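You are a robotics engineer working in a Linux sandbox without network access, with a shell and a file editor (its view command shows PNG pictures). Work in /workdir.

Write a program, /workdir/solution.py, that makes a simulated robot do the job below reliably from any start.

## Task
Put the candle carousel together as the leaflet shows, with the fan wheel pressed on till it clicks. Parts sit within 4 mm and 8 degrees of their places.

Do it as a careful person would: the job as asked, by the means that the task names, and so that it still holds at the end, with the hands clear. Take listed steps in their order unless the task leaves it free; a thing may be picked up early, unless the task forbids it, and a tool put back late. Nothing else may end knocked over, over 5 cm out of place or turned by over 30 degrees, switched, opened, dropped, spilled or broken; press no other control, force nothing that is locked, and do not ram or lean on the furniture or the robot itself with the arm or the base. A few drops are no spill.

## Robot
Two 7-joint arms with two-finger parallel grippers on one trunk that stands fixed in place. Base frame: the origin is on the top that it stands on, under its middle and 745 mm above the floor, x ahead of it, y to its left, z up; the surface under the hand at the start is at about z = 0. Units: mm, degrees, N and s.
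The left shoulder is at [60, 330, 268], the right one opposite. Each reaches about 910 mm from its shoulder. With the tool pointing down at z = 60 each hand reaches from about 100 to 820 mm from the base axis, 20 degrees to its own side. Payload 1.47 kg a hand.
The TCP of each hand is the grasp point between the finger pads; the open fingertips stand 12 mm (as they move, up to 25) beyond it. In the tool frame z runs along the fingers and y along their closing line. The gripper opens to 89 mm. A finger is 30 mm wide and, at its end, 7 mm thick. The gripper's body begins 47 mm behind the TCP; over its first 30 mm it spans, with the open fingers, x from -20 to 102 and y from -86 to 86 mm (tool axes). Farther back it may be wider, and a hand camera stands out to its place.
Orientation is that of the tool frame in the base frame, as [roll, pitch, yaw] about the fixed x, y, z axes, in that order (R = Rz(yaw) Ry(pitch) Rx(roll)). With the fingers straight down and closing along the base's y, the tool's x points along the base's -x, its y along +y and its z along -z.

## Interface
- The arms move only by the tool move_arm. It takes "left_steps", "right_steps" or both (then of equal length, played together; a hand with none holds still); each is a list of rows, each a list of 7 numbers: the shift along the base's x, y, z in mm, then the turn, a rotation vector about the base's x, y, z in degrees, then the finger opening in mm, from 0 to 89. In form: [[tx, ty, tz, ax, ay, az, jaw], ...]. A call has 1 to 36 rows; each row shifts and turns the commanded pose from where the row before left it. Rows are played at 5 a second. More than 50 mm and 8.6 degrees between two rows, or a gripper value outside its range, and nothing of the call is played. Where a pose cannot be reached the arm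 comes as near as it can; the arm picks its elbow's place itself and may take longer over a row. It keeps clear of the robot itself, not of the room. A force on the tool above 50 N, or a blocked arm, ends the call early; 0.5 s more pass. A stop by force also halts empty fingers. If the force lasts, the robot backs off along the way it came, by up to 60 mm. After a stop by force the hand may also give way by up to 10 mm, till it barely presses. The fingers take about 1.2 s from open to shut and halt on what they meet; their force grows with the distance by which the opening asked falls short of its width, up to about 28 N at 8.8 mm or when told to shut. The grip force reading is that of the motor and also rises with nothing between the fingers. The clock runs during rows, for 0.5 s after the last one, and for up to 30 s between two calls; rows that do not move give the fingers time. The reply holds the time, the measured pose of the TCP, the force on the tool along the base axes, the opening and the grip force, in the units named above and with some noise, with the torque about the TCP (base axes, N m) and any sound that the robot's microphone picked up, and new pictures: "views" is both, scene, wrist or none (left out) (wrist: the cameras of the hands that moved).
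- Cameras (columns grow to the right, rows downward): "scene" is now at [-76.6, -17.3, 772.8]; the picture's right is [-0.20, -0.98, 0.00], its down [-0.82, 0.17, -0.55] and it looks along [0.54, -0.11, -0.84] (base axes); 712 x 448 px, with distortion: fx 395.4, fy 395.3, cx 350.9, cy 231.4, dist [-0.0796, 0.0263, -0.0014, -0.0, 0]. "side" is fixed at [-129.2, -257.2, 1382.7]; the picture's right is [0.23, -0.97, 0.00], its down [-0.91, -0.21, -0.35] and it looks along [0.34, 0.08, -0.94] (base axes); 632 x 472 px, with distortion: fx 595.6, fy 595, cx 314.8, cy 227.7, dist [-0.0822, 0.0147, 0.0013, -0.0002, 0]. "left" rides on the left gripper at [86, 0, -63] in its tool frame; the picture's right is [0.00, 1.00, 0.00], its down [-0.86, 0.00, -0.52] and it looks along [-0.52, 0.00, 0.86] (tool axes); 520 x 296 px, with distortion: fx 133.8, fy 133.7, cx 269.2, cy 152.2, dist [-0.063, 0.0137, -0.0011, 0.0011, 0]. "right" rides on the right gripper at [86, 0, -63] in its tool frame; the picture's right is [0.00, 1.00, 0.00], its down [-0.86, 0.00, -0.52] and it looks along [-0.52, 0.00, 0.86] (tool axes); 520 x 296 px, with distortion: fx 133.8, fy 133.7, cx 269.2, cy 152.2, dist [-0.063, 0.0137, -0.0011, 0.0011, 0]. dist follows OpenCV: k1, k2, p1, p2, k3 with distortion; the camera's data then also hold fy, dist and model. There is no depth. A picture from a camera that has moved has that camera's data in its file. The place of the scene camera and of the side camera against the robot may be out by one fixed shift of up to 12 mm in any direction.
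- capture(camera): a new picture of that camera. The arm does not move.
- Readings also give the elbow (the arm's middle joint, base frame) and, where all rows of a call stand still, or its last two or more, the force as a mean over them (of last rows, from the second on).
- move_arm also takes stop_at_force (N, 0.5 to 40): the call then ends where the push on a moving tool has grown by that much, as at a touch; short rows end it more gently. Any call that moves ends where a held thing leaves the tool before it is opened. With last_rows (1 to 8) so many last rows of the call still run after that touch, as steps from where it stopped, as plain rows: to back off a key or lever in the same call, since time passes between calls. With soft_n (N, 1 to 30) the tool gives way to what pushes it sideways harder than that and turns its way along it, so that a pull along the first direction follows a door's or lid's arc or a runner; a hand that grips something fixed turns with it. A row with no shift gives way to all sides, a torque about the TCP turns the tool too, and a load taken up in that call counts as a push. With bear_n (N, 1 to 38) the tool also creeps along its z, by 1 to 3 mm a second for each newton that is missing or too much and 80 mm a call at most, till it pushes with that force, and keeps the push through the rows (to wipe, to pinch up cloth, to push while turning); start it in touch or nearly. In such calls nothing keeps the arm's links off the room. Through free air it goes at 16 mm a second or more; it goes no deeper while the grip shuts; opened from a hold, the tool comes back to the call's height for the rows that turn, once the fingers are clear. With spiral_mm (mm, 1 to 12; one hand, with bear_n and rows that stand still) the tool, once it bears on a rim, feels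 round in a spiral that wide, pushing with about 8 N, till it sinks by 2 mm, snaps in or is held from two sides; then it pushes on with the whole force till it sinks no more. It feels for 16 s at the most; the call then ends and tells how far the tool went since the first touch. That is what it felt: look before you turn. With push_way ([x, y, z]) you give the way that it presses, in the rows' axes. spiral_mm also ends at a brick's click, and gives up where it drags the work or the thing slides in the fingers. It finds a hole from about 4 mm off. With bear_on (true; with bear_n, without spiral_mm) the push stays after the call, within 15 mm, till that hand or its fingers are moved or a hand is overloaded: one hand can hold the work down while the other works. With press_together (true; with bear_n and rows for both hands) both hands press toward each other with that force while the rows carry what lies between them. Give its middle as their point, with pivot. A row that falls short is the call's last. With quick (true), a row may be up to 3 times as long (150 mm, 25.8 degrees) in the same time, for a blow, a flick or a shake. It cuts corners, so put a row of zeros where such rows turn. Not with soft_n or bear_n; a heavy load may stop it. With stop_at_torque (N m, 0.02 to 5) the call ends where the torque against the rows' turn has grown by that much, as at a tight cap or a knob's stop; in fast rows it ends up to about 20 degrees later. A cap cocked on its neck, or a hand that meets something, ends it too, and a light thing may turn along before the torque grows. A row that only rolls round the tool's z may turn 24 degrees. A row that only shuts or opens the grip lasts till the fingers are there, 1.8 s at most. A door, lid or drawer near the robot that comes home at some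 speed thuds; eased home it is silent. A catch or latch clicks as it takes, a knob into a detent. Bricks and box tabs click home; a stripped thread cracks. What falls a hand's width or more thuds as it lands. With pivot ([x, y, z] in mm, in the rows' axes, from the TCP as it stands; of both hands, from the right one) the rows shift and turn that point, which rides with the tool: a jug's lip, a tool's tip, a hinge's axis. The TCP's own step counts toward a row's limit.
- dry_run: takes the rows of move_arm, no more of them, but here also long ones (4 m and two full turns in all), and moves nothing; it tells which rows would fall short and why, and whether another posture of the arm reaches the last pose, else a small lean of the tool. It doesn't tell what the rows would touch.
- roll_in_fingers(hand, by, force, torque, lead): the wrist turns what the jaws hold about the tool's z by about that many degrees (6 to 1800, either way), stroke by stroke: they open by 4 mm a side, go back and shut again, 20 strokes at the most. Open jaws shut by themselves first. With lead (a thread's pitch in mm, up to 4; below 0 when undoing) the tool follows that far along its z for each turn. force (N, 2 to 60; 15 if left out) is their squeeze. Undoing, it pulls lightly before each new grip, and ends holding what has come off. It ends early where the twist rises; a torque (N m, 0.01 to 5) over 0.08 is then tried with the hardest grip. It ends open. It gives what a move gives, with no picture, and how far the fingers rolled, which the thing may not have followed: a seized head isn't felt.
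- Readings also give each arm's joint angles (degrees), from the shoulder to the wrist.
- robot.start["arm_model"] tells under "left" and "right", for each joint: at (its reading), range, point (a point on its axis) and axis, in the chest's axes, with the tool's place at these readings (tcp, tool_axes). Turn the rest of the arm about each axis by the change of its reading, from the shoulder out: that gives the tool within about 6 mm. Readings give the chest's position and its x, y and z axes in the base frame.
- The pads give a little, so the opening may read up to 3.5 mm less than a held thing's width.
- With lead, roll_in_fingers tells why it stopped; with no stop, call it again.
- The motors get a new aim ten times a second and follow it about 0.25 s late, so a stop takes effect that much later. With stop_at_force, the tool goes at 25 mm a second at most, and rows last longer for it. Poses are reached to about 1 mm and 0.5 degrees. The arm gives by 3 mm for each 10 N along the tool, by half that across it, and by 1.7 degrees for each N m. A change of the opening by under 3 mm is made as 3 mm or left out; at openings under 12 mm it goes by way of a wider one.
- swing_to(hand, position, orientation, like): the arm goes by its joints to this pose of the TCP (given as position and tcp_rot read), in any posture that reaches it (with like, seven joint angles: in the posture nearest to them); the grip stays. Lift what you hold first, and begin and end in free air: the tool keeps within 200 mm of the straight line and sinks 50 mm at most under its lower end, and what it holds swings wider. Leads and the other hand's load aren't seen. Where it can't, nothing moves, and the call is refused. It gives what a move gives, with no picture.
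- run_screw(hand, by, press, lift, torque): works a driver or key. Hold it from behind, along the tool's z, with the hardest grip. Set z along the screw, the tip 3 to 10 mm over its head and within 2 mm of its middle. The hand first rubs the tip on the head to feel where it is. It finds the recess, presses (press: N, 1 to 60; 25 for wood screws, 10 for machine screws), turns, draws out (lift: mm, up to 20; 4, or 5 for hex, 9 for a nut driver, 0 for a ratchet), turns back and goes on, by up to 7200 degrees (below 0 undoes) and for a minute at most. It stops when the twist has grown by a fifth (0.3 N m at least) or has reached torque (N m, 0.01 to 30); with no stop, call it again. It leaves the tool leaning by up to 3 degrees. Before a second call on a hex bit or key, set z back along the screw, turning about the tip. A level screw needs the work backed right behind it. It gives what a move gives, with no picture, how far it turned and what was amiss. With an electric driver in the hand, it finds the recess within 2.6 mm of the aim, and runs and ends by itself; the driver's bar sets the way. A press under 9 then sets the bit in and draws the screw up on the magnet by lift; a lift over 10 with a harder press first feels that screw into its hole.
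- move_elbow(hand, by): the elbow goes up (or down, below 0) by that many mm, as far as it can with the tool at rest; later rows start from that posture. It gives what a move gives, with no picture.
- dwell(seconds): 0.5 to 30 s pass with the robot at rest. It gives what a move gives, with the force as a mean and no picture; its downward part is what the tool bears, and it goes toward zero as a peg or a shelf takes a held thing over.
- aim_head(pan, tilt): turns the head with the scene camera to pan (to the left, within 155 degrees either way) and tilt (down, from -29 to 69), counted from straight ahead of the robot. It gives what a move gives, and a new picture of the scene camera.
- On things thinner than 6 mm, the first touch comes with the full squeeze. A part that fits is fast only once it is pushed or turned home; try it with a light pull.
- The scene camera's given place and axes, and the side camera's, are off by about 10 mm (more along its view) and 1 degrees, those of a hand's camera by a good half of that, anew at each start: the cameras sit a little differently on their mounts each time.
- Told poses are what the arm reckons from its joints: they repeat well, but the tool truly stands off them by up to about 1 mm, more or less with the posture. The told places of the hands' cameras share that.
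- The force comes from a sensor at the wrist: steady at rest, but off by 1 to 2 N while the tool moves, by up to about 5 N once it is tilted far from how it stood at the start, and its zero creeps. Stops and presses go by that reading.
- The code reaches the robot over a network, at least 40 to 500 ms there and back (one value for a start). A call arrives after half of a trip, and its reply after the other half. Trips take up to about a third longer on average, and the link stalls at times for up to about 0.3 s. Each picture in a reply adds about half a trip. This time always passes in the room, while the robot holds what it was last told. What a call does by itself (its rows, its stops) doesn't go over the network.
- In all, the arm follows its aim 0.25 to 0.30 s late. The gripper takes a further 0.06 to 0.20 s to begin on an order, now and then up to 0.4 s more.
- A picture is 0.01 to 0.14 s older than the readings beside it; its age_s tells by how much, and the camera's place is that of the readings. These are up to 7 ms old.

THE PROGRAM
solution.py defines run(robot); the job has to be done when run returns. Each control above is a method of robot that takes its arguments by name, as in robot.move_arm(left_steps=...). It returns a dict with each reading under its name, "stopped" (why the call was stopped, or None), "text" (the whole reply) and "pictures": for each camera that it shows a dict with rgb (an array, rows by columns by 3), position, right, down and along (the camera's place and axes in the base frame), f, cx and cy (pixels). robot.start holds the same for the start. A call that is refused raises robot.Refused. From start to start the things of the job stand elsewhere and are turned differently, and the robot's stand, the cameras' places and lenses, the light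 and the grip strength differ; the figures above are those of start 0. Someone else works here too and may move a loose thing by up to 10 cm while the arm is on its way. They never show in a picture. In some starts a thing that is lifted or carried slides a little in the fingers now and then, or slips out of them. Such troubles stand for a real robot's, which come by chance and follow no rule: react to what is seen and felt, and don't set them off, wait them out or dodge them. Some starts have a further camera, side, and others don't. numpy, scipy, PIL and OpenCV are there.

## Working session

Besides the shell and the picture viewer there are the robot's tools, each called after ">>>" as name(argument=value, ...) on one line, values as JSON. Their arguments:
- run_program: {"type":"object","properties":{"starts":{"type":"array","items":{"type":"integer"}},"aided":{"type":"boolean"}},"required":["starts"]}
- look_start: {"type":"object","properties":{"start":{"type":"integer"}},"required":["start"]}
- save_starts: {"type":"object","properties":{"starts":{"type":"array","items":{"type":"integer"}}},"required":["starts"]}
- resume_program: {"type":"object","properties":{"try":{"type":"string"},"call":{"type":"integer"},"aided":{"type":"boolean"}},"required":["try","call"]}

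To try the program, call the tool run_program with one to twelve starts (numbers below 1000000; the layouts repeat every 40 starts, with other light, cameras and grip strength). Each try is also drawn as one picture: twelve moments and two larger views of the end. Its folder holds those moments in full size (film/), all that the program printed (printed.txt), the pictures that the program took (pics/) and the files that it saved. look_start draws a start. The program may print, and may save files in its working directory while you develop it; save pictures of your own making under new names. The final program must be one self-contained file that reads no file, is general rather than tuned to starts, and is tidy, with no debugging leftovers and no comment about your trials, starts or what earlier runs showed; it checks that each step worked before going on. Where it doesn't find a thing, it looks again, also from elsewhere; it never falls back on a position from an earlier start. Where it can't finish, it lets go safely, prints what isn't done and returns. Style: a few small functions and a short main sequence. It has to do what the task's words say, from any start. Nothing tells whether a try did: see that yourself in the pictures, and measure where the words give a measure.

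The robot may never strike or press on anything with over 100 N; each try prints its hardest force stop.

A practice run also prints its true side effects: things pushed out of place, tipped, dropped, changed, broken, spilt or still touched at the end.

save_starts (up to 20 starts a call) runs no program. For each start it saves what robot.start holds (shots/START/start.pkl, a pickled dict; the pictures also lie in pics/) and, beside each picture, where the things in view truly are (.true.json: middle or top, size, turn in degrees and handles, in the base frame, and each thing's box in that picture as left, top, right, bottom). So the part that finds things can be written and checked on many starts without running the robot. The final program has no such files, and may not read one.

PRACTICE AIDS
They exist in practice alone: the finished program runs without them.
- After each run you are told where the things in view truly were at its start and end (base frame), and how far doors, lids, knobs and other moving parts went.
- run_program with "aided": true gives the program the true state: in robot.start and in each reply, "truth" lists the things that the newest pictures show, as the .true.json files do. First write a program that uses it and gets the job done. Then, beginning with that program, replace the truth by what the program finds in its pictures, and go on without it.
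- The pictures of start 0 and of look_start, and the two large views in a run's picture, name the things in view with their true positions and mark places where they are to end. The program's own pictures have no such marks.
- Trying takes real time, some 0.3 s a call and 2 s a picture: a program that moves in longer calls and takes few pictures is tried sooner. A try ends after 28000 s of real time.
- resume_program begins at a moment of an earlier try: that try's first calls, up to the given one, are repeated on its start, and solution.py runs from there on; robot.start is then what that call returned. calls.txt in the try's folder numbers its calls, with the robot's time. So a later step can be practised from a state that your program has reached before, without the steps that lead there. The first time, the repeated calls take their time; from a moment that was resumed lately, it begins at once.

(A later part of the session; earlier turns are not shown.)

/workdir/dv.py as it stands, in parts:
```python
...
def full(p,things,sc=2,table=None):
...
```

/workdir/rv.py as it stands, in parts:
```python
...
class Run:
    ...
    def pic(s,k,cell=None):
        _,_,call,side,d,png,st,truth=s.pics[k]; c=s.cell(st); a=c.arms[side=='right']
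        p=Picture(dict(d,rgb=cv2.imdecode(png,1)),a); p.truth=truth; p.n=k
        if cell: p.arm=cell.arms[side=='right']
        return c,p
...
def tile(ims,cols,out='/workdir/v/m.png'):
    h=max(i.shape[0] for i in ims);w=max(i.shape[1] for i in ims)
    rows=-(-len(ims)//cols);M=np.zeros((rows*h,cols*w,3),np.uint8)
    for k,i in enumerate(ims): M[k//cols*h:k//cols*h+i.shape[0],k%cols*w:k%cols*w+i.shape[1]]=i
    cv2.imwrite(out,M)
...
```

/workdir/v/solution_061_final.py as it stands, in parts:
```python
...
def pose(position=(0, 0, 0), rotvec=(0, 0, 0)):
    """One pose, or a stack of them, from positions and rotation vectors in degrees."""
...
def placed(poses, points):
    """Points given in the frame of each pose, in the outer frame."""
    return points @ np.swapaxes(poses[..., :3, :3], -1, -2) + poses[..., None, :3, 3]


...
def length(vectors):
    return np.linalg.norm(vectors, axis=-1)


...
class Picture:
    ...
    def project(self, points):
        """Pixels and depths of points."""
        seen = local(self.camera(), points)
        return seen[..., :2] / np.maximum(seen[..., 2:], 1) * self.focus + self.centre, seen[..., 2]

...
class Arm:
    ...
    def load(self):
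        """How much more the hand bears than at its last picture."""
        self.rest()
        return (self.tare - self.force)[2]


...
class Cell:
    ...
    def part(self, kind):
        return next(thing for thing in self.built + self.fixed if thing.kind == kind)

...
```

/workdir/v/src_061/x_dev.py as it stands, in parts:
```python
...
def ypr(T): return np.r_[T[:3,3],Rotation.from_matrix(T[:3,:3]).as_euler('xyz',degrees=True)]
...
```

View /workdir/v/m.png

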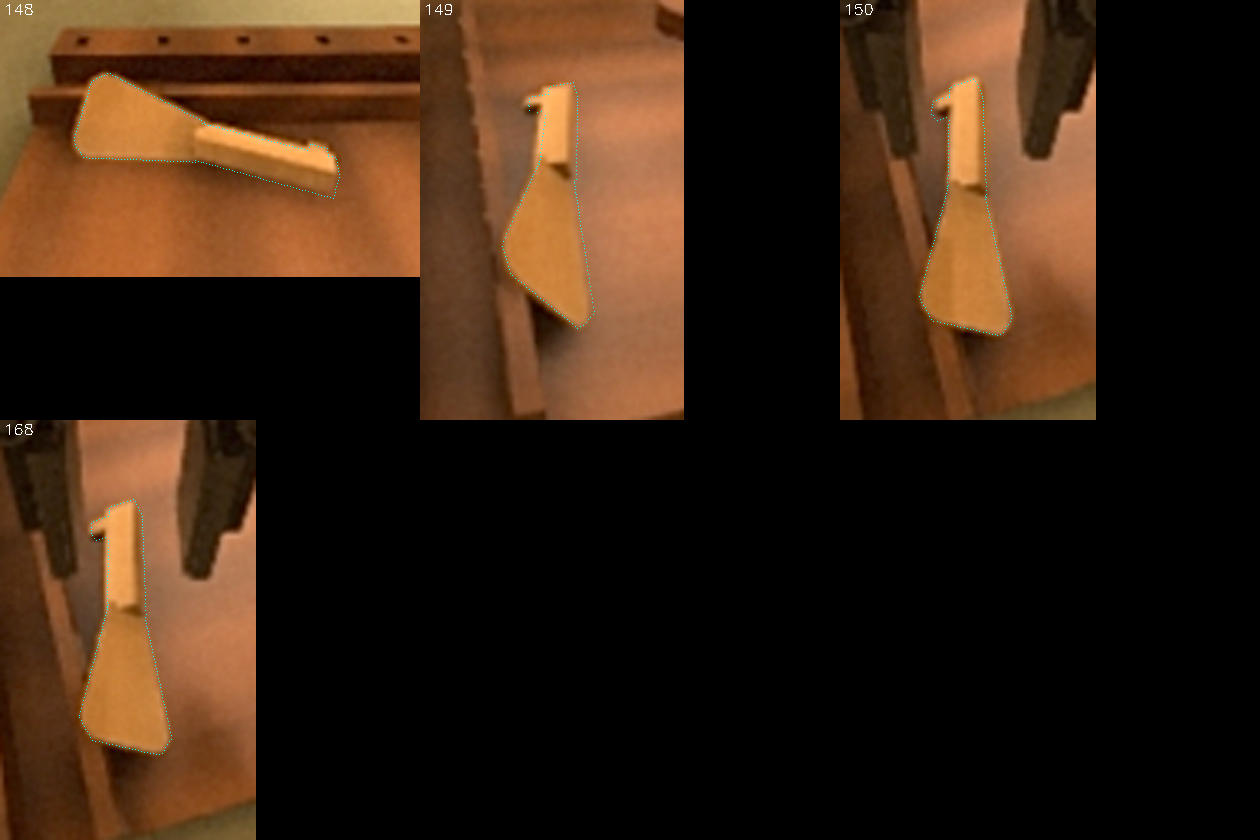

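```bash
cd /workdir; sed -n 84,200p src/p1_shapes.py
```

```text
def leaflet_pieces():
    tiles = [block('white', (0, 1), (y, y + 70), (z, z + 78)) for y in range(-210, 210, 70) for z in range(0, 312, 78)]
    return posed(pose((0, 0, 5.6), (0, 30.4, 0)), *tiles)


def vane_pieces():
    blade = slab('wood', [(48, -8), (95.5, -18.5), (102, -13.5), (102, 13.5), (95.5, 18.5), (48, 8)], -1, 1)
    return [block('wood', (-3.6, 3.6), (-2.3, 2.3), (0, 10)), block('wood', (-6, 50), (-5, 5), (10, 22)),
            *posed(pose((0, 0, 16), (30, 0, 0)), blade)]


def wheel_pieces():
    rim = slab('red', [(56, -4.9), (56, 4.9), (63.8, 5.6), (63.8, -5.6)], -4.6, 0)
    socket = block('dark', (VANE_RING - 4.15, VANE_RING + 4.15), (-3.15, 3.15), (0, 0))
    spoke = posed(turn('z', 30), block('red', (29, 57), (-2, 2), (-4.7, -.9)))
    return [turned('red', (-25, 12), (-14.5, 12)), turned('red', (-14.5, 30), (0, 30)), hole(4, 0, 0, 0),
            *round_about(36, rim), *round_about(6, socket, *spoke)]


SHAPES = {
    'leaflet': Shape(leaflet_pieces(), 8.),
    'stand': Shape([block('white', (5, 200), (-212, 212), (0, 6))], 8.),
    'rack': Shape([block('tray', (-144, 125), (-14, 257), (0, 8.5)), block('tray', (-144, 125), (-14, 12), (8.5, 26.5)),
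                   block('tray', (-144, 125), (37.5, 45), (8.5, 26.5)),
                   turned('tray', (8.5, 22), (26, 22), at=(-70, 184, 0))], 5.),
    'tray': Shape([block('tray', (-124.5, 124.5), (-110.5, 110.5), (0, 20.5))], 5.),
    'robot': Shape([turned('dark', (0, 70), (130, 70)), turned('dark', (130, 35), (700, 35)),
                    *(turned('white', (0, 65), (200, 65), at=(60, y, 0)) for y in (-330, 330))], 8.),
    'base': Shape([turned('wood', (3, 100), (BASE_TOP, 100)), hole(5, 0, 0, BASE_TOP),
                   *round_about(3, hole(5, POST_RING, 0, BASE_TOP), turned('gold', (.9, 13.3), at=(-CANDLE_RING, 0, BASE_TOP)),
                                hole(7.2, -CANDLE_RING, 0, BASE_TOP + 1))], 5.),
    'turntable': Shape([turned('wood', (0, 3), (1.5, 4.5), (15.5, 4.5)), turned('red', (15.5, 48), (DISC_TOP, 48)),
                        turned('wood', (DISC_TOP, 7), (82, 7), (85, 4)), turned('wood', (85, 4), (159, 4)),
                        *round_about(3, hole(4.1, FIGURE_RING, 0, DISC_TOP))]),
    'fir': Shape([turned('wood', (0, 2.5), (1.5, 4), (8, 4)), turned('tray', (8, 6.5), (14.5, 6.5)),
                  turned('green', (14.5, 13), (31, 8)), turned('green', (31, 10.8), (44, 6)),
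                  turned('green', (44, 8), (62, .8))], 2.),
    'snowman': Shape([turned('wood', (0, 2.5), (1.5, 4), (8, 4)),
                      turned('white', (8, 8.5), (12, 11), (19, 12.5), (25, 11), (30, 7)), turned('red', (30, 7.7), (33, 7.7)),
                      turned('white', (33, 7), (38, 9), (43, 7.5), (46, 4)), turned('dark', (46, 8.8), (47.5, 8.8)),
                      turned('dark', (47.5, 5.8), (56, 5.8))], 2.),
    'bell': Shape([turned('wood', (0, 2.5), (1.5, 4), (8, 4)), turned('gold', (8, 13), (11, 13), (16, 10)),
                   turned('gold', (16, 10), (26, 9), (34, 7.8), (38, 6), (41, 3.3)), turned('wood', (41, 3.3), (49, 3.3))], 2.),
    'post': Shape([turned('wood', (0, 3), (1.5, 4.5), (13.5, 4.5)), turned('wood', (13.5, 9), (25, 9), (28, 6.5)),
                   turned('wood', (28, 6.5), (37, 8.2), (88, 8.2), (96, 6.5)), turned('wood', (96, 6.5), (99, 9), (113.5, 9)),
                   turned('wood', (113.5, 4.5), (125.5, 4.5), (127, 3))]),
    'crown': Shape([turned('green', (-10, 17.5), (0, 17.5)), hole(5.1, 0, 0, 0),
                    *round_about(3, block('green', (0, 76), (-12, 12), (-10, 0)), hole(5.6, POST_RING, 0, 0))]),
    'candle': Shape([turned('red', (0, 5.5), (1.5, 7), (68, 7), (74, 2))]),
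    'wheel': Shape(wheel_pieces()),
    'vane': Shape(vane_pieces(), 2.),
    'finial': Shape([turned('gold', (0, 2.3), (1.5, 3.7), (9, 3.7)), turned('gold', (9, 7.8), (13, 7.8), (15, 4.7)),
                     turned('gold', (15, 4.7), (24, 4.7)),
                     turned('gold', (24, 4), (27, 7), (32, 8.5), (37, 7), (40, 3)), turned('gold', (40, 1.8), (49, 1.8))], 2.),
}

KIT = {'turntable': 1, 'wheel': 1, 'crown': 1, 'candle': 3, 'post': 3, 'vane': 6, 'fir': 1, 'snowman': 1, 'bell': 1, 'finial': 1}

TWINS = 'bell', 'finial'  # These look alike from afar.

# Turns and shifts about a shape's middle that a search may take for the right pose.
LOOKALIKES = {
    'base': turn('z', [0, 30, 60, 90]), 'turntable': turn('z', [0, 30, 60, 90]),
    'crown': turn('x', [0]), 'tray': turn('x', [0]), 'rack': turn('x', [0]),
    'leaflet': pose([(x, y, 0) for x in (-30, 0, 30) for y in (-30, 0, 30)]),
    'wheel': np.concatenate([turn('z', [0, 20, 40]), turn('z', [0, 20, 40]) @ turn('x', 180)]),
    'vane': (pose((0, 0, 3)) @ np.r_[turn('x', range(0, 360, 45)), turn('x', range(0, 360, 90)) @ turn('z', 180)]
             @ pose((0, 0, -3))),
}

EYE = np.array([86., 0, -63])  # The hand camera's place in the tool frame.


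def tip_reach(jaw):
    """How far the fingertips stand beyond the TCP at this opening."""
    return np.sqrt(61.7 ** 2 - ((jaw - 14) / 2) ** 2) - 37


def hand_boxes(jaw):
    """The gripper as boxes in the tool frame: the spans along x, y and z of each."""
    tip, gap = tip_reach(jaw), jaw / 2
    finger = [((-15.5, 15.5), (gap, gap + 6.5), (tip - 9, tip)), ((-15.5, 15.5), (gap, gap + 12), (tip - 39, tip - 9)),
              ((-14, 14), (gap, gap + 30), (tip - 50, tip - 39)), ((-14, 14), (0, gap + 48), (tip - 85, tip - 50))]
    body = [((-30, 30), (-55, 55), (-80, -47)), ((-38, 38), (-55, 55), (-150, -80)), ((-58, -30), (-25, 25), (-117, -70)),
            ((30, 110), (-18, 18), (-110, -58)), ((-45, 45), (-45, 45), (-290, -150))]
    return np.array(finger + [(x, (-y[1], -y[0]), z) for x, y, z in finger] + body)


def hand_corners(jaw):
    """The corners of those boxes, eight by eight."""
    return hand_boxes(jaw)[:, [0, 1, 2], np.array(list(itertools.product((0, 1), repeat=3)))].reshape(-1, 3)


@functools.lru_cache(8)
def hand_shape(jaw):
    return Shape([block('dark', *box) for box in hand_boxes(jaw)], 5.)


class Thing:
    def __init__(self, kind, where, sure=1., shape=None):
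        self.kind, self.pose, self.sure, self.shape = kind, where, sure, shape or SHAPES[kind]

    def middle(self):
        return placed(self.pose, self.shape.middle[None])[0]

    def points(self):
        return placed(self.pose, self.shape.skin)
```

```bash
cd /workdir; cat > a80.py <<'E'
from rv import *
r=Run('062_start358')
ims=[]
for k in [148,149,150]:
    c,p=r.pic(k)
    v=min([t for t in c.loose if t.kind=='vane'],key=lambda t:length(t.pose[:2,3]-(408,-380)))
    rk=c.part('rack')
    box=p.project(placed(v.pose,v.shape.corners))[0]
    lo=np.maximum(box.min(0)-45,0).astype(int); hi=np.minimum(box.max(0)+45,p.size).astype(int); sc=620/(hi-lo).max()
    im=p.rgb[lo[1]:hi[1],lo[0]:hi[0],::-1].astype(float); im=(255*(im/np.percentile(im,99.5)).clip(0,1)**.7).astype(np.uint8)
    im=cv2.resize(im,None,fx=sc,fy=sc,interpolation=cv2.INTER_CUBIC)
    for y,z,col in((37.5,26.5,(255,255,0)),(45,26.5,(255,255,0)),(45,8.5,(0,255,0)),(12,26.5,(255,0,255)),(-14,26.5,(255,0,255))):
        P=placed(rk.pose,np.c_[np.linspace(-144,125,90),np.full(90,y),np.full(90,z)])
        for uv in p.project(P)[0]: cv2.circle(im,tuple(((uv-lo+.5)*sc-.5).round().astype(int).tolist()),1,col,-1)
    ims.append(im)
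tile(ims,2)
print(ypr(rk.pose),rk.sure)
E
OMP_NUM_THREADS=1 python3 a80.py; grep -h "find_furniture rack" runs/06[02]*/trace.txt runs/056*/trace.txt | cut -c1-150; python3 - <<'E'
import json,glob
for f in sorted(glob.glob('/workdir/shots/38/pics/*scene*.true.json'))[:1]:
    d=json.load(open(f)); 
    for t in (d if isinstance(d,list) else d['things']): print(t)
E
```

```text
[ 408.7 -449.6   -0.     0.    -0.     0.1] 0.37756466388822113
  71   71   find_furniture rack -> rack[ 410.  -449.5   -0.     0.    -0.     0.3] s0.33
  70   67   find_furniture rack -> rack[ 409.7 -449.7    0.     0.    -0.    -0. ] s0.40
  69   76   find_furniture rack -> rack[ 408.8 -450.7   -0.     0.     0.    -0. ] s0.39
  70   70   find_furniture rack -> rack[ 408.7 -449.6   -0.     0.    -0.     0.1] s0.38
  70   78   find_furniture rack -> rack[ 409.1 -449.9   -0.     0.     0.     0.1] s0.38
  70   77   find_furniture rack -> rack[ 408.9 -449.    -0.     0.    -0.     0.1] s0.28
  71   82   find_furniture rack -> rack[ 405.9 -437.1   -0.     0.    -0.     1.1] s0.30
  70   86   find_furniture rack -> rack[ 358.  -498.6    0.    -0.     0.     0. ] s0.23
  71   83   find_furniture rack -> rack[ 409.2 -447.9    0.    -0.    -0.     0. ] s0.33
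  71   78   find_furniture rack -> rack[ 388.7 -433.3    0.    -0.    -0.    -1.1] s0.27
  70   68   find_furniture rack -> rack[ 410.2 -450.3    0.    -0.    -0.     0. ] s0.35
  70   77   find_furniture rack -> rack[ 359.3 -497.6    0.    -0.    -0.    -0. ] s0.40
  71   72   find_furniture rack -> rack[ 409.4 -449.4   -0.     0.     0.     0.2] s0.39
  72   75   find_furniture rack -> rack[ 347.8 -496.5    0.    -0.    -0.     0.2] s0.40
  71   74   find_furniture rack -> rack[ 327.6 -485.2    0.    -0.    -0.    -0.6] s0.32
  71   69   find_furniture rack -> rack[ 309.  -448.6    0.    -0.    -0.    -0.1] s0.27
{'name': 'carousel base', 'centre': [363.0, -58.0, 9.0], 'size': [204.0, 204.0, 19.0], 'yaw': -84.0, 'tilt': 0, 'foot_top_z': [0.0, 19.0], 'box': [311, 217, 382, 280]}
{'name': 'red turntable', 'centre': [470.0, 130.0, 87.0], 'size': [96.0, 96.0, 159.0], 'yaw': -90.0, 'tilt': 0, 'foot_top_z': [7.0, 166.0], 'box': [263, 190, 295, 236]}
{'name': 'wooden fir', 'centre': [278.0, 329.0, 31.0], 'size': [26.0, 26.0, 62.0], 'yaw': 92.0, 'tilt': 0, 'foot_top_z': [0.0, 62.0], 'box': [200, 285, 213, 297]}
{'name': 'wooden snowman', 'centre': [252.0, 106.0, 28.0], 'size': [25.0, 25.0, 56.0], 'yaw': -159.0, 'tilt': 0, 'foot_top_z': [0.0, 56.0], 'box': [285, 281, 295, 294]}
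{'name': 'wooden bell', 'centre': [201.0, 52.0, 25.0], 'size': [26.0, 26.0, 49.0], 'yaw': -152.0, 'tilt': 0, 'foot_top_z': [0.0, 49.0], 'box': [307, 299, 318, 311]}
{'name': 'turned post', 'centre': [500.0, 225.0, 71.0], 'size': [18.0, 18.0, 127.0], 'yaw': -90.0, 'tilt': 0, 'foot_top_z': [7.0, 134.0], 'box': [235, 194, 252, 221]}
{'name': 'red candle', 'centre': [368.0, 105.0, 41.0], 'size': [14.0, 14.0, 74.0], 'yaw': -90.0, 'tilt': 0, 'foot_top_z': [4.0, 78.0], 'box': [283, 239, 291, 253]}
{'name': 'turned post', 'centre': [470.0, 280.0, 71.0], 'size': [18.0, 18.0, 127.0], 'yaw': -90.0, 'tilt': 0, 'foot_top_z': [7.0, 134.0], 'box': [214, 205, 233, 232]}
{'name': 'red candle', 'centre': [368.0, 165.0, 41.0], 'size': [14.0, 14.0, 74.0], 'yaw': -90.0, 'tilt': 0, 'foot_top_z': [4.0, 78.0], 'box': [261, 243, 271, 256]}
{'name': 'turned post', 'centre': [435.0, 225.0, 71.0], 'size': [18.0, 18.0, 127.0], 'yaw': -90.0, 'tilt': 0, 'foot_top_z': [7.0, 134.0], 'box': [234, 213, 251, 239]}
{'name': 'red candle', 'centre': [368.0, 225.0, 41.0], 'size': [14.0, 14.0, 74.0], 'yaw': -90.0, 'tilt': 0, 'foot_top_z': [4.0, 78.0], 'box': [239, 244, 249, 259]}
{'name': 'green crown piece', 'centre': [347.0, -253.0, 31.0], 'size': [145.0, 126.0, 10.0], 'yaw': -30.0, 'tilt': 0, 'foot_top_z': [26.0, 36.0], 'box': [392, 223, 441, 266]}
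{'name': 'fan vane', 'centre': [300.0, -402.0, 29.0], 'size': [108.0, 33.0, 26.0], 'yaw': 90.0, 'tilt': 0, 'foot_top_z': [16.0, 42.0], 'box': [450, 244, 466, 251]}
{'name': 'fan vane', 'centre': [457.0, -388.0, 17.0], 'size': [108.0, 33.0, 26.0], 'yaw': -16.0, 'tilt': 75, 'foot_top_z': [-5.0, 40.0], 'box': [440, 190, 451, 221]}
{'name': 'fan vane', 'centre': [193.0, -451.0, 9.0], 'size': [108.0, 33.0, 26.0], 'yaw': -129.0, 'tilt': 75, 'foot_top_z': [-13.0, 32.0]}
{'name': 'fan vane', 'centre': [368.0, -524.0, 9.0], 'size': [108.0, 33.0, 26.0], 'yaw': -140.0, 'tilt': 75, 'foot_top_z': [-13.0, 32.0], 'box': [480, 213, 489, 221]}
```

View /workdir/v/m.png

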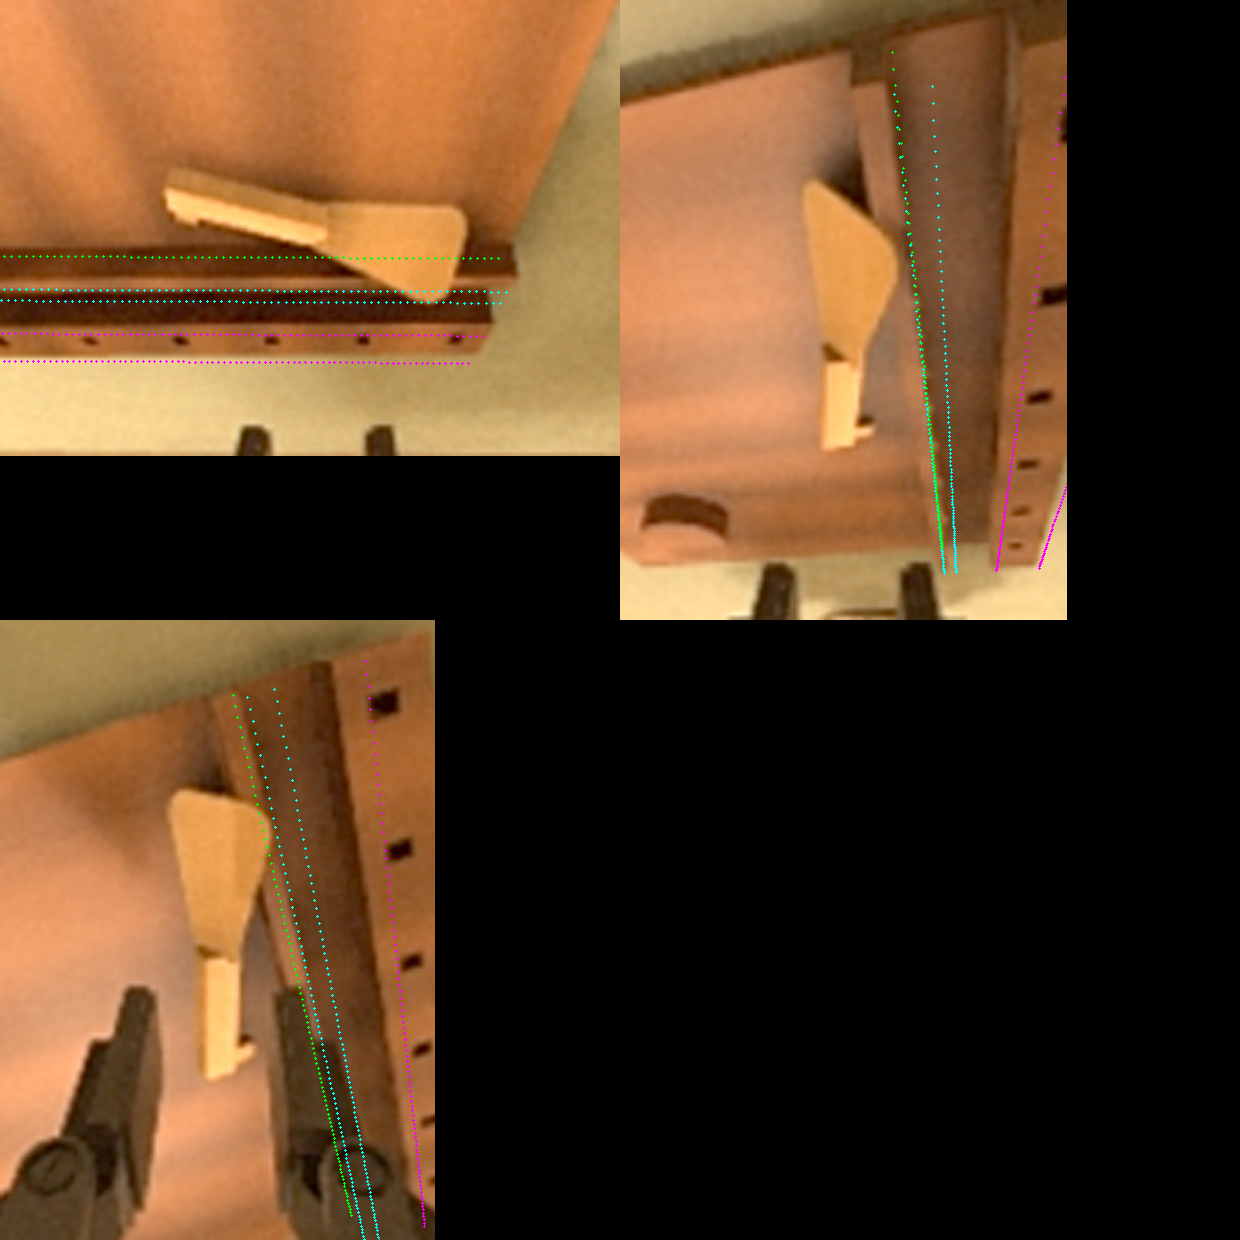

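```bash
cd /workdir; sed -n 505,524p runs/062_start358/trace.txt | cut -c1-200; ks=$(sed -n 505,522p runs/062_start358/trace.txt | grep -oP 'picture \K\d+' | tail -3| tr '\n' ','); sed -i "s/for k in \[148,149,150\]/for k in [$ks]/" a80.py; OMP_NUM_THREADS=1 python3 a80.py; cat src/p2_vision.py
```

```text
 503  624 mount vane
 503  624   locate vane
 503  624     look_closer vane[ 406.9 -386.7   13.   -76.8   -3.3  -15. ] s0.76
 507  626       picture 108 R [ 441.6 -397.5  129.1 -179.9   10.    32.9] 
 509  628       picture 109 R [ 450.8 -370.3  129.7  179.9   30.   112.9] 
 509  628       levelled vane[ 407.7 -386.7   11.3  -76.    -3.9  -15.5] s0.80 -> vane[ 407.7 -386.7   11.3  -76.    -3.9  -15.5] s0.80
 509  628       recognise vane [ 406.9 -386.7   13.   -76.8   -3.3  -15. ] -> vane[ 407.7 -386.7   11.3  -76.    -3.9  -15.5] s0.80
 509  628      -> vane[ 407.7 -386.7   11.3  -76.    -3.9  -15.5] s0.80
 509  628    -> vane[ 407.7 -386.7   11.3  -76.    -3.9  -15.5] s0.80
 509  628   is_seated vane[ 407.7 -386.7   11.3  -76.    -3.9  -15.5] s0.80 -> False
 509  628   pick_up vane[ 407.7 -386.7   11.3  -76.    -3.9  -15.5] s0.80 vane
 509  632     plan_pick vane[ 407.7 -386.7   11.3  -76.    -3.9  -15.5] s0.80 vane -> cost 10.1 w14 tip[36.7  0.6 16. ] z[-0.2  1.  -0. ] lean 12 R
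 509  632     take R vane[ 407.7 -386.7   11.3  -76.    -3.9  -15.5] s0.80 cost 10.1 w14 tip[36.7  0.6 16. ] z[-0.2  1.  -0. ] lean 12
 513  635       picture 110 R [ 459.3 -370.8   97.7  170.     5.8  -17. ] 
 513  635       fit take [-1.  -0.  -0.  -0.   0.   0.4] 0.61
 516  638       !! take the fingers missed the vane: they stood at 28 mm
 516  638     shove vane[ 407.7 -386.7   11.3  -76.    -3.9  -15.5] s0.80
 520  642       push R vane[ 407.7 -386.7   11.3  -76.    -3.9  -15.5] s0.80 [ 477.4 -400.3   55.5  154.8   -6.2 -178.5]
 523  644     !! pick_up the fingers missed the vane: they stood at 28 mm
 523  644   !! mount the fingers missed the vane: they stood at 28 mm
[ 408.7 -449.6   -0.     0.    -0.     0.1] 0.37756466388822113


# ---------------------------------------------------------------- pictures

def colour_features(rgb):
    red, green, blue = np.moveaxis(np.log(np.maximum(rgb, 0) + 6), -1, 0)
    return np.stack([green - red - (blue - red) / 3, blue - red, red], -1)


def colour_shares(rgb, table_colour):
    """How much each pixel looks like each colour. Small dim spots are holes, and pale spots amid gold are glints."""
    features = colour_features(rgb) - table_colour
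    likely = np.array([(1 + (((features - middle) / spread) ** 2).sum(-1) / 6) ** -4.5 / np.prod(spread)
                       for middle, spread in np.array(list(COLOURS.values()), np.float32)])
    shares = likely / likely.sum(0)
    light = rgb.sum(-1).clip(0) + 10
    around = cv2.morphologyEx(light, cv2.MORPH_CLOSE, cv2.getStructuringElement(cv2.MORPH_ELLIPSE, (17, 17)))
    shares[0] = np.maximum(shares[0], np.clip(2.4 - 3 * light / around, 0, 1))
    glints = np.minimum(2 * cv2.blur(shares[GOLD], (5, 5)), shares[WHITE] + shares[WOOD])
    shares[GOLD] = np.maximum(shares[GOLD], glints * (cv2.blur(shares[WOOD], (15, 15)) < .3))
    return shares


def pick(image, pixels, outside):
    """The image's values at these pixels."""
    x, y = np.moveaxis(np.round(pixels).astype(int), -1, 0)
    inside = (x >= 0) & (y >= 0) & (x < image.shape[1]) & (y < image.shape[0])
    return np.where(inside, image[y * inside, x * inside], outside)


class Picture:
    """A hand camera's picture, freed of distortion, with each pixel's share of each colour."""

    def __init__(self, data, arm):
        self.arm, self.tool, self.width = arm, arm.tool, arm.width
        self.told = np.eye(4)
        self.told[:3] = np.c_[data['right'], data['down'], data['along'], placed(arm.tool, EYE[None])[0]]
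        self.focus = np.array([data['f'], data.get('fy', data['f'])])
        self.centre = np.array([data['cx'], data['cy']])
        self.size = data['rgb'].shape[1::-1]
        lens = np.r_[np.c_[np.diag(self.focus), self.centre], [[0, 0, 1]]]
        maps = cv2.initUndistortRectifyMap(lens, np.array(data.get('dist', np.zeros(5))), None, lens, self.size, cv2.CV_32FC1)
        self.rgb = cv2.remap(np.ascontiguousarray(data['rgb'], np.uint8), *maps, cv2.INTER_CUBIC, borderMode=cv2.BORDER_REPLICATE)
        if arm.table_colour is None:
            arm.table_colour = self.table_colour()
        shares = (255 * colour_shares(cv2.GaussianBlur(np.float32(self.rgb), (0, 0), .5), arm.table_colour)).astype(np.uint8)
        self.shares = np.array([*shares, *(cv2.dilate(share, np.ones((3, 3))) for share in shares)])

    def table_colour(self):
        """The greenest of the large areas before the robot is the table."""
        pixels, _ = self.project(np.mgrid[100:420:4, -300:300:4, 0:1].reshape(3, -1).T)
        x, y = pixels[pick(self.hand_depths(), pixels, 0) > 1e3].round().astype(int).T
        features = colour_features(cv2.blur(np.float32(self.rgb), (3, 3))[y, x])
        features = features[abs(features[:, 0] - np.percentile(features[:, 0], 80)) < .04]
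        return np.percentile(features, [50, 70, 50], axis=0).diagonal().astype(np.float32)

    def camera(self):
        return self.told @ self.arm.mount_error

    def project(self, points):
        """Pixels and depths of points."""
        seen = local(self.camera(), points)
        return seen[..., :2] / np.maximum(seen[..., 2:], 1) * self.focus + self.centre, seen[..., 2]

    def hand_depths(self):
        depths = np.full(self.size[::-1], 1e4, np.float32)
        for pixels, depth in zip(*self.project(placed(self.tool, hand_corners(self.width).reshape(-1, 8, 3)))):
            if depth.min() > 5:
                cv2.fillConvexPoly(depths, cv2.convexHull(pixels.round().astype(np.int32)), 20)
        return cv2.erode(depths, np.ones((3, 3)))

    def edges(self, pixels, normals, colours, reach):
        """How far out along each normal the likeliest edge of that colour lies, and how clear it is."""
        band = 2 + int(reach / 1.5)
        offsets = np.arange(-2 * reach - band - 1, 2 * reach + band + 1.5) / 2
        x, y = np.moveaxis(pixels[:, None] + offsets[:, None] * normals[:, None], -1, 0).astype(np.float32)
        profile = cv2.remap(np.float32(self.rgb), x, y, cv2.INTER_LINEAR, borderMode=cv2.BORDER_REPLICATE)
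        slope = length(np.roll(profile, 1, 1) - np.roll(profile, -1, 1)) / (length(profile).mean(1, keepdims=True) + 40)
        rows = y.clip(0, self.size[1] - 1) + np.float32(colours[:, None] * self.size[1])
        total = cv2.remap(self.shares.reshape(-1, self.size[0]), x, rows, cv2.INTER_LINEAR).cumsum(1) / (255. * band)
        at = np.arange(band + 1, len(offsets) - band - 1)
        inside, outside = total[:, at - 1] - total[:, at - band - 1], total[:, at + band + 1] - total[:, at + 1]
        before, here, after = slope[:, at - 1], slope[:, at], slope[:, at + 1]
        clear = np.tanh(here / .08) * np.sqrt(inside + .01) * (1 - .7 * outside) * (here >= np.maximum(before, after))
        best = np.arange(len(x)), (clear * here ** .25 / (1 + (offsets[at] / reach) ** 2)).argmax(1)
        fine = (after - before)[best] / np.maximum(2 * here - before - after, 1e-4)[best] / 4
        return offsets[at][best[1]] + fine.clip(-.25, .25), clear[best]


class View:
    """A picture with the depth and colour that the known things give each pixel."""

    def __init__(self, picture, things, table=None):
        self.picture = picture
        nearest = np.full(picture.size[::-1], 8e4, np.float32)
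        for thing in things:
            pixels, depth = picture.project(thing.points())
            shown = (depth > 20) & ((pixels > 0) & (pixels < np.array(picture.size) - 1)).all(1)
            codes = np.float32(8 * depth.round() + thing.shape.skin_colours)
            halves = (.8 * thing.shape.spacing * picture.focus[0] / depth + .6).astype(int).clip(1, 8)
            for half in np.unique(halves[shown]):
                layer, these = np.full_like(nearest, 8e4), shown & (halves == half)
                np.minimum.at(layer, tuple(pixels[these].round().astype(int).T[::-1]), codes[these])
                nearest = np.minimum(nearest, cv2.erode(layer, np.ones((2 * half + 1,) * 2)))
        self.depths = np.minimum(nearest // 8 + 5, picture.hand_depths())
        expected = np.where(nearest < 8e4, nearest % 8, TABLE).astype(int)
        plain = (expected != WHITE) & ((nearest < 8e4) | self.sees(table))
        self.usual = np.where(plain, np.take_along_axis(picture.shares, expected[None], 0)[0].clip(64), np.uint8(255))

    def sees(self, table):
        """Which pixels look at the table."""
        mask = np.full(self.depths.shape, table is None, np.uint8)
        if table is not None:
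            pixels, depth = self.picture.project(np.linspace(table, np.roll(table, 1, 0), 60).reshape(-1, 3))
            cv2.fillConvexPoly(mask, cv2.convexHull(pixels[depth > 5].round().astype(np.int32)), 1)
        return mask > 0

    def outline(self, shape, where):
        """Visible points on the shape's colour borders: place, pixel, outward normal and colour."""
        picture = self.picture
        corners = placed(where, shape.corners)
        pixels, depth = picture.project(corners)
        low, high = (limit.reduceat(np.c_[pixels, depth], shape.ends[:-1]) for limit in (np.minimum, np.maximum))
        shown = np.flatnonzero((low[:, 2] > 15) & (low[:, :2] < picture.size).all(1) & (high[:, :2] > 0).all(1))
        if not len(shown):
            return None
        origin = np.maximum(low[shown, :2].min(0) - 3, 0)
        extent = np.minimum(high[shown, :2].max(0) + 3, picture.size) - origin
        canvas = np.full((3 * extent[::-1] + 2).astype(int), -1, np.int8)
        eye = local(where, picture.camera()[None, :3, 3])[0, 2]
        sides = []
        for piece in shown[np.argsort(-abs(shape.heights[shown] - eye), kind='stable')]:
            drawn = (48 * (pixels[shape.ends[piece]:shape.ends[piece + 1]] - origin)).astype(np.int32)
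            hull = cv2.convexHull(drawn, returnPoints=False)[:, 0]
            cv2.fillConvexPoly(canvas, drawn[hull], int(shape.colours[piece]), shift=4)
            hull = hull + shape.ends[piece]
            sides.append(np.c_[hull, np.append(hull[1:], hull[0]), 0 * hull + shape.colours[piece]])
        first, second, colours = np.concatenate(sides).T
        spans = pixels[second] - pixels[first]
        reached = np.append(0, np.cumsum(length(spans)))
        along = np.interp(np.arange(0, reached[-1] - .1, max(1., reached[-1] / 1500)), reached, np.arange(len(reached)))
        side, part = along.astype(int), along[:, None] % 1
        points = corners[first[side]] * (1 - part) + corners[second[side]] * part
        normals, colours = unit(spans[side, ::-1] * [1, -1]), colours[side]
        pixels, depth = picture.project(points)
        inner, outer = (pick(canvas, 3 * (pixels + way * normals - origin), -2) for way in (-.6, .9))
        keep = (inner == colours) & (outer != colours) & (outer != -2) & (pick(self.depths, pixels, 0) > depth)
        keep &= ((pixels > 3) & (pixels < np.array(picture.size) - 4)).all(1)
        return (points[keep], pixels[keep], normals[keep], colours[keep]) if keep.sum() > 5 else None


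def support(views, points, colours):
    """How much better the views agree with things of these colours at these points than with none."""
    logs = np.log(np.arange(25, 281), dtype=np.float32)
    total, weight = 0, 3e-6
    for view in views:
        pixels, depth = view.picture.project(points)
        x, y = (pixels[..., k].round().astype(int).clip(0, view.picture.size[k] - 1) for k in (0, 1))
        seen = (abs(pixels[..., 0] - x) + abs(pixels[..., 1] - y) <= 1) & (depth > 40) & (depth < view.depths[y, x])
        share, usual = view.picture.shares[colours, y, x], view.usual[y, x]
        trust = seen * (1 - np.minimum(share, usual) / 300) / (depth ** 2 + 1)
        total = total + trust * (logs[share] - logs[usual])
        weight = weight + trust
    return total / weight


FREE, UPRIGHT = np.array([30, 30, 30, 30, 30, 30.]), np.array([30, 30, .01, .01, .01, 30])


def fit(shape, where, views, reaches=(4, 3, 3, 2, 2, 1.5), slack=FREE, axes=np.eye(3), calibrate=False, near=None):
    """Fit a shape's outline to the edges in the views. Returns the pose and how well it fits.

    slack tells how far each shift along the axes, and each turn about them, may stray.
    With calibrate the camera's mount is fitted too. With near, the edges next to that point count most.
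    """
    start = where = where @ pose(shape.middle)
    score, arm, frame = 0, views[0].picture.arm, block_diag(axes, axes, np.eye(6))
    for reach in reaches:
        normal = frame * (reach / np.r_[slack, 6, 6, 6, .7, .7, .7]) ** 2 @ frame.T
        pull = normal @ np.r_[step_between(where, start), step_between(arm.mount_error, np.eye(4))]
        merits = []
        for view in views:
            outline = view.outline(shape, where @ pose(-shape.middle))
            if outline is None:
                continue
            points, pixels, normals, colours = outline
            offset, clear = view.picture.edges(pixels, normals, colours, reach)
            camera = view.picture.camera()
            seen = local(camera, points)
            slope = np.c_[normals, -(normals * seen[:, :2]).sum(1) / seen[:, 2]] * view.picture.focus[0] / seen[:, 2:]
            push = slope @ camera[:3, :3].T
            jacobian = np.c_[push, np.radians(np.cross(points - where[:3, 3], push)),
                             -calibrate * np.c_[slope, np.radians(np.cross(seen, slope))]]
            weight = clear ** 2 / (1 + (offset / (.4 * reach)) ** 2)
            if near is not None:
                spread = 200 + length(points - near) ** 2
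                weight *= (spread.min() / spread) ** 2
            normal += jacobian.T @ (jacobian * weight[:, None])
            pull += jacobian.T @ (weight * offset)
            merits.append(clear * np.exp(-offset ** 2 / 1.5))
        if not merits:
            return start @ pose(-shape.middle), 0.
        step = np.linalg.solve(normal, pull)
        where = nudged(where, step[:6])
        if calibrate:
            arm.mount_error = arm.mount_error @ pose(step[6:9], step[9:])
        score = np.concatenate(merits).sum() / (sum(map(len, merits)) + 10)
    return where @ pose(-shape.middle), score


def contrast(views, poses, probes):
    """How well a shape at these poses is filled with its colours, with little of them around it and no part under the table."""
    points, colours = placed(poses[:, None], probes[0]), probes[1]
    on, off = np.moveaxis(support(views, points, colours + [[NEARBY], [0]]), 1, 0)
    return (on - .7 * off.clip(-.6) - .7).mean(1) + (points[:, 0, :, 2].min(1) + 3).clip(None, 0) / 10


def guesses(kind, views, low, high, count):
    """Random poses of a thing, standing, lying or anyhow, that put a point of it where its colour is seen."""
    shape = SHAPES[kind]
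    main = np.bincount(shape.skin_colours).argmax()
    places = CHANCE.uniform(low, high, (min(int(np.prod(np.subtract(high, low)) / 200), 300000), 3))
    places[:, 2] = low[2] + (places[:, 2] - low[2]) * CHANCE.choice([.15, 1], len(places))
    odds = support(views, places, main + NEARBY) - .2
    best = np.argsort(-odds)[:max(50, (odds > .1).sum())]
    _, cells, crowds = np.unique(places[best] // 25, axis=0, return_inverse=True, return_counts=True)
    odds = odds[best].clip(.01) ** 2 / (crowds[cells] + 5)
    places = places[CHANCE.choice(best, count, p=odds / odds.sum())]
    yaw, roll, spin = CHANCE.uniform(-180, 180, (3, count))
    roll = np.choose(np.arange(count) % 4, [0, 90 * np.sign(roll), roll, 0])
    poses = turn('z', yaw / 30) if kind in FURNITURE else turn('z', yaw) @ turn('x', roll) @ turn('z', spin * (kind != 'vane'))
    anchors = CHANCE.choice(shape.skin[shape.skin_colours == main], count)
    return shifted(poses, (places - placed(poses, anchors[:, None])[:, 0]) * [1, 1, kind not in FURNITURE])


def rivals(poses, merit):
    """How many better poses there are next to each."""
    return ((cdist(poses[:, :3, 3], poses[:, :3, 3]) < 20) & (merit > merit[:, None])).sum(1)


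def search(kind, views, low, high):
    """The likeliest distinct poses of a thing inside a box, best first, found by trial and error."""
    shape, fixed = SHAPES[kind], kind in FURNITURE
    probes = shape.probes(300, (15, 15, 0)) if fixed else shape.probes(60, 8)
    poses = guesses(kind, views, low, high, 100 if fixed else 600)
    merit = contrast(views, poses, probes)
    for size in np.geomspace(.3, .05, 48):
        best = np.argsort(.03 * rivals(poses @ pose(shape.middle), merit) - merit)[:max(50, int(.93 * len(merit)))]
        poses, merit = poses[best], merit[best]
        steps = CHANCE.normal(0, size, (len(poses), 6)) * (CHANCE.random((len(poses), 6)) < .5)
        steps *= np.repeat([.6 * shape.radius, 40], 3) * ([1, 1, 0, 0, 0, .3] if fixed else 1)
        tried = nudged(poses @ pose(shape.middle), steps) @ pose(-shape.middle)
        gain = contrast(views, tried, probes) - merit
        poses[gain > 0], merit = tried[gain > 0], merit + gain.clip(0)
    order = np.argsort(-merit)
    return poses[order[rivals(poses[order] @ pose(shape.middle), merit[order]) == 0]]


def doubt(kind, views, poses):
    """What speaks against a part being this way up: a post would stand on its head, or the views lack a vane's peg."""
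    if kind != 'vane':
        return .2 * (kind == 'post') * (poses[:, 2, 2] < -.9)
    peg = SHAPES[kind].skin[SHAPES[kind].skin[:, 2] < 5]
    return -.12 * support(views, placed(poses, peg), WOOD).mean(1).clip(None, 0)


def best_fit(kind, starts, views, reaches, slack):
    """The best of the fits from these poses: the thing, with how sure it is."""
    shape, fixed = SHAPES[kind], kind in FURNITURE
    poses, scores = map(np.array, zip(*(fit(shape, start, views[:12 if fixed else 4], reaches, slack) for start in starts)))
    sure = scores + contrast(views, poses, shape.probes(300, (15, 15, 0) if fixed else 8)) / 2
    sure += .06 * (poses[:, 2, 2] > .98) - doubt(kind, views, poses)
    return Thing(kind, poses[sure.argmax()], sure.max())


def examine(kind, where, views):
    """Fit a thing near this pose, trying its lookalikes and using the nearest views."""
    middle = SHAPES[kind].middle
    views = sorted(views, key=lambda view: length(local(view.picture.camera(), placed(where, middle[None]))[0] * [2, 2, 1]))
    starts = where @ pose(middle) @ LOOKALIKES.get(kind, turn('x', [0, 180])) @ pose(-middle)
    reaches, slack = ((14, 9, 6, 4, 3, 2, 1.5), UPRIGHT) if kind in FURNITURE else ((4, 3, 3, 2, 2, 1.5), FREE)
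    return best_fit(kind, starts, views, reaches, slack)


def overlap(thing, other):
    """The share of a thing's surface that lies where the other thing is."""
    return (cKDTree(other.points()).query(thing.points(), distance_upper_bound=4)[0] < 4).mean()


def find(kinds, pictures, known, table, low, high):
    """As many of the listed things as the pictures show in a box, the surest first."""
    found, kinds = [], list(kinds)
    for needed in (.65, .45, .25):
        views = [View(picture, known + found, table) for picture in pictures if kinds]
        offers = [examine(kind, where, views) for kind in dict.fromkeys(kinds)
                  for where in search(kind, views, low, high)[:kinds.count(kind) + 2]]
        for thing in sorted(offers, key=lambda offer: -offer.sure):
            parts = [other for other in known + found if other.kind in KIT]
            if thing.sure > needed and thing.kind in kinds and all(overlap(thing, other) < .3 for other in parts):
                found.append(thing)
                kinds.remove(thing.kind)
    return found


def find_table(pictures):
    """The corners of the table top."""
    grid = np.moveaxis(np.mgrid[-100:1000:5, -900:900:5, 0:1][..., 0], 0, -1)
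    votes = 0
    for picture in pictures:
        pixels, depth = picture.project(grid)
        votes = votes + (pick(picture.shares[TABLE], pixels, 0) > 170) * (depth > 50)
    mask = cv2.morphologyEx(np.uint8(votes > 1), cv2.MORPH_OPEN, np.ones((5, 5)))
    _, labels, sizes, _ = cv2.connectedComponentsWithStats(mask)
    top = grid[mask * (sizes[labels, 4] > 1000) > 0]
    return np.c_[cv2.boxPoints(cv2.minAreaRect(np.float32(top[:, :2]))), np.zeros(4)]
```

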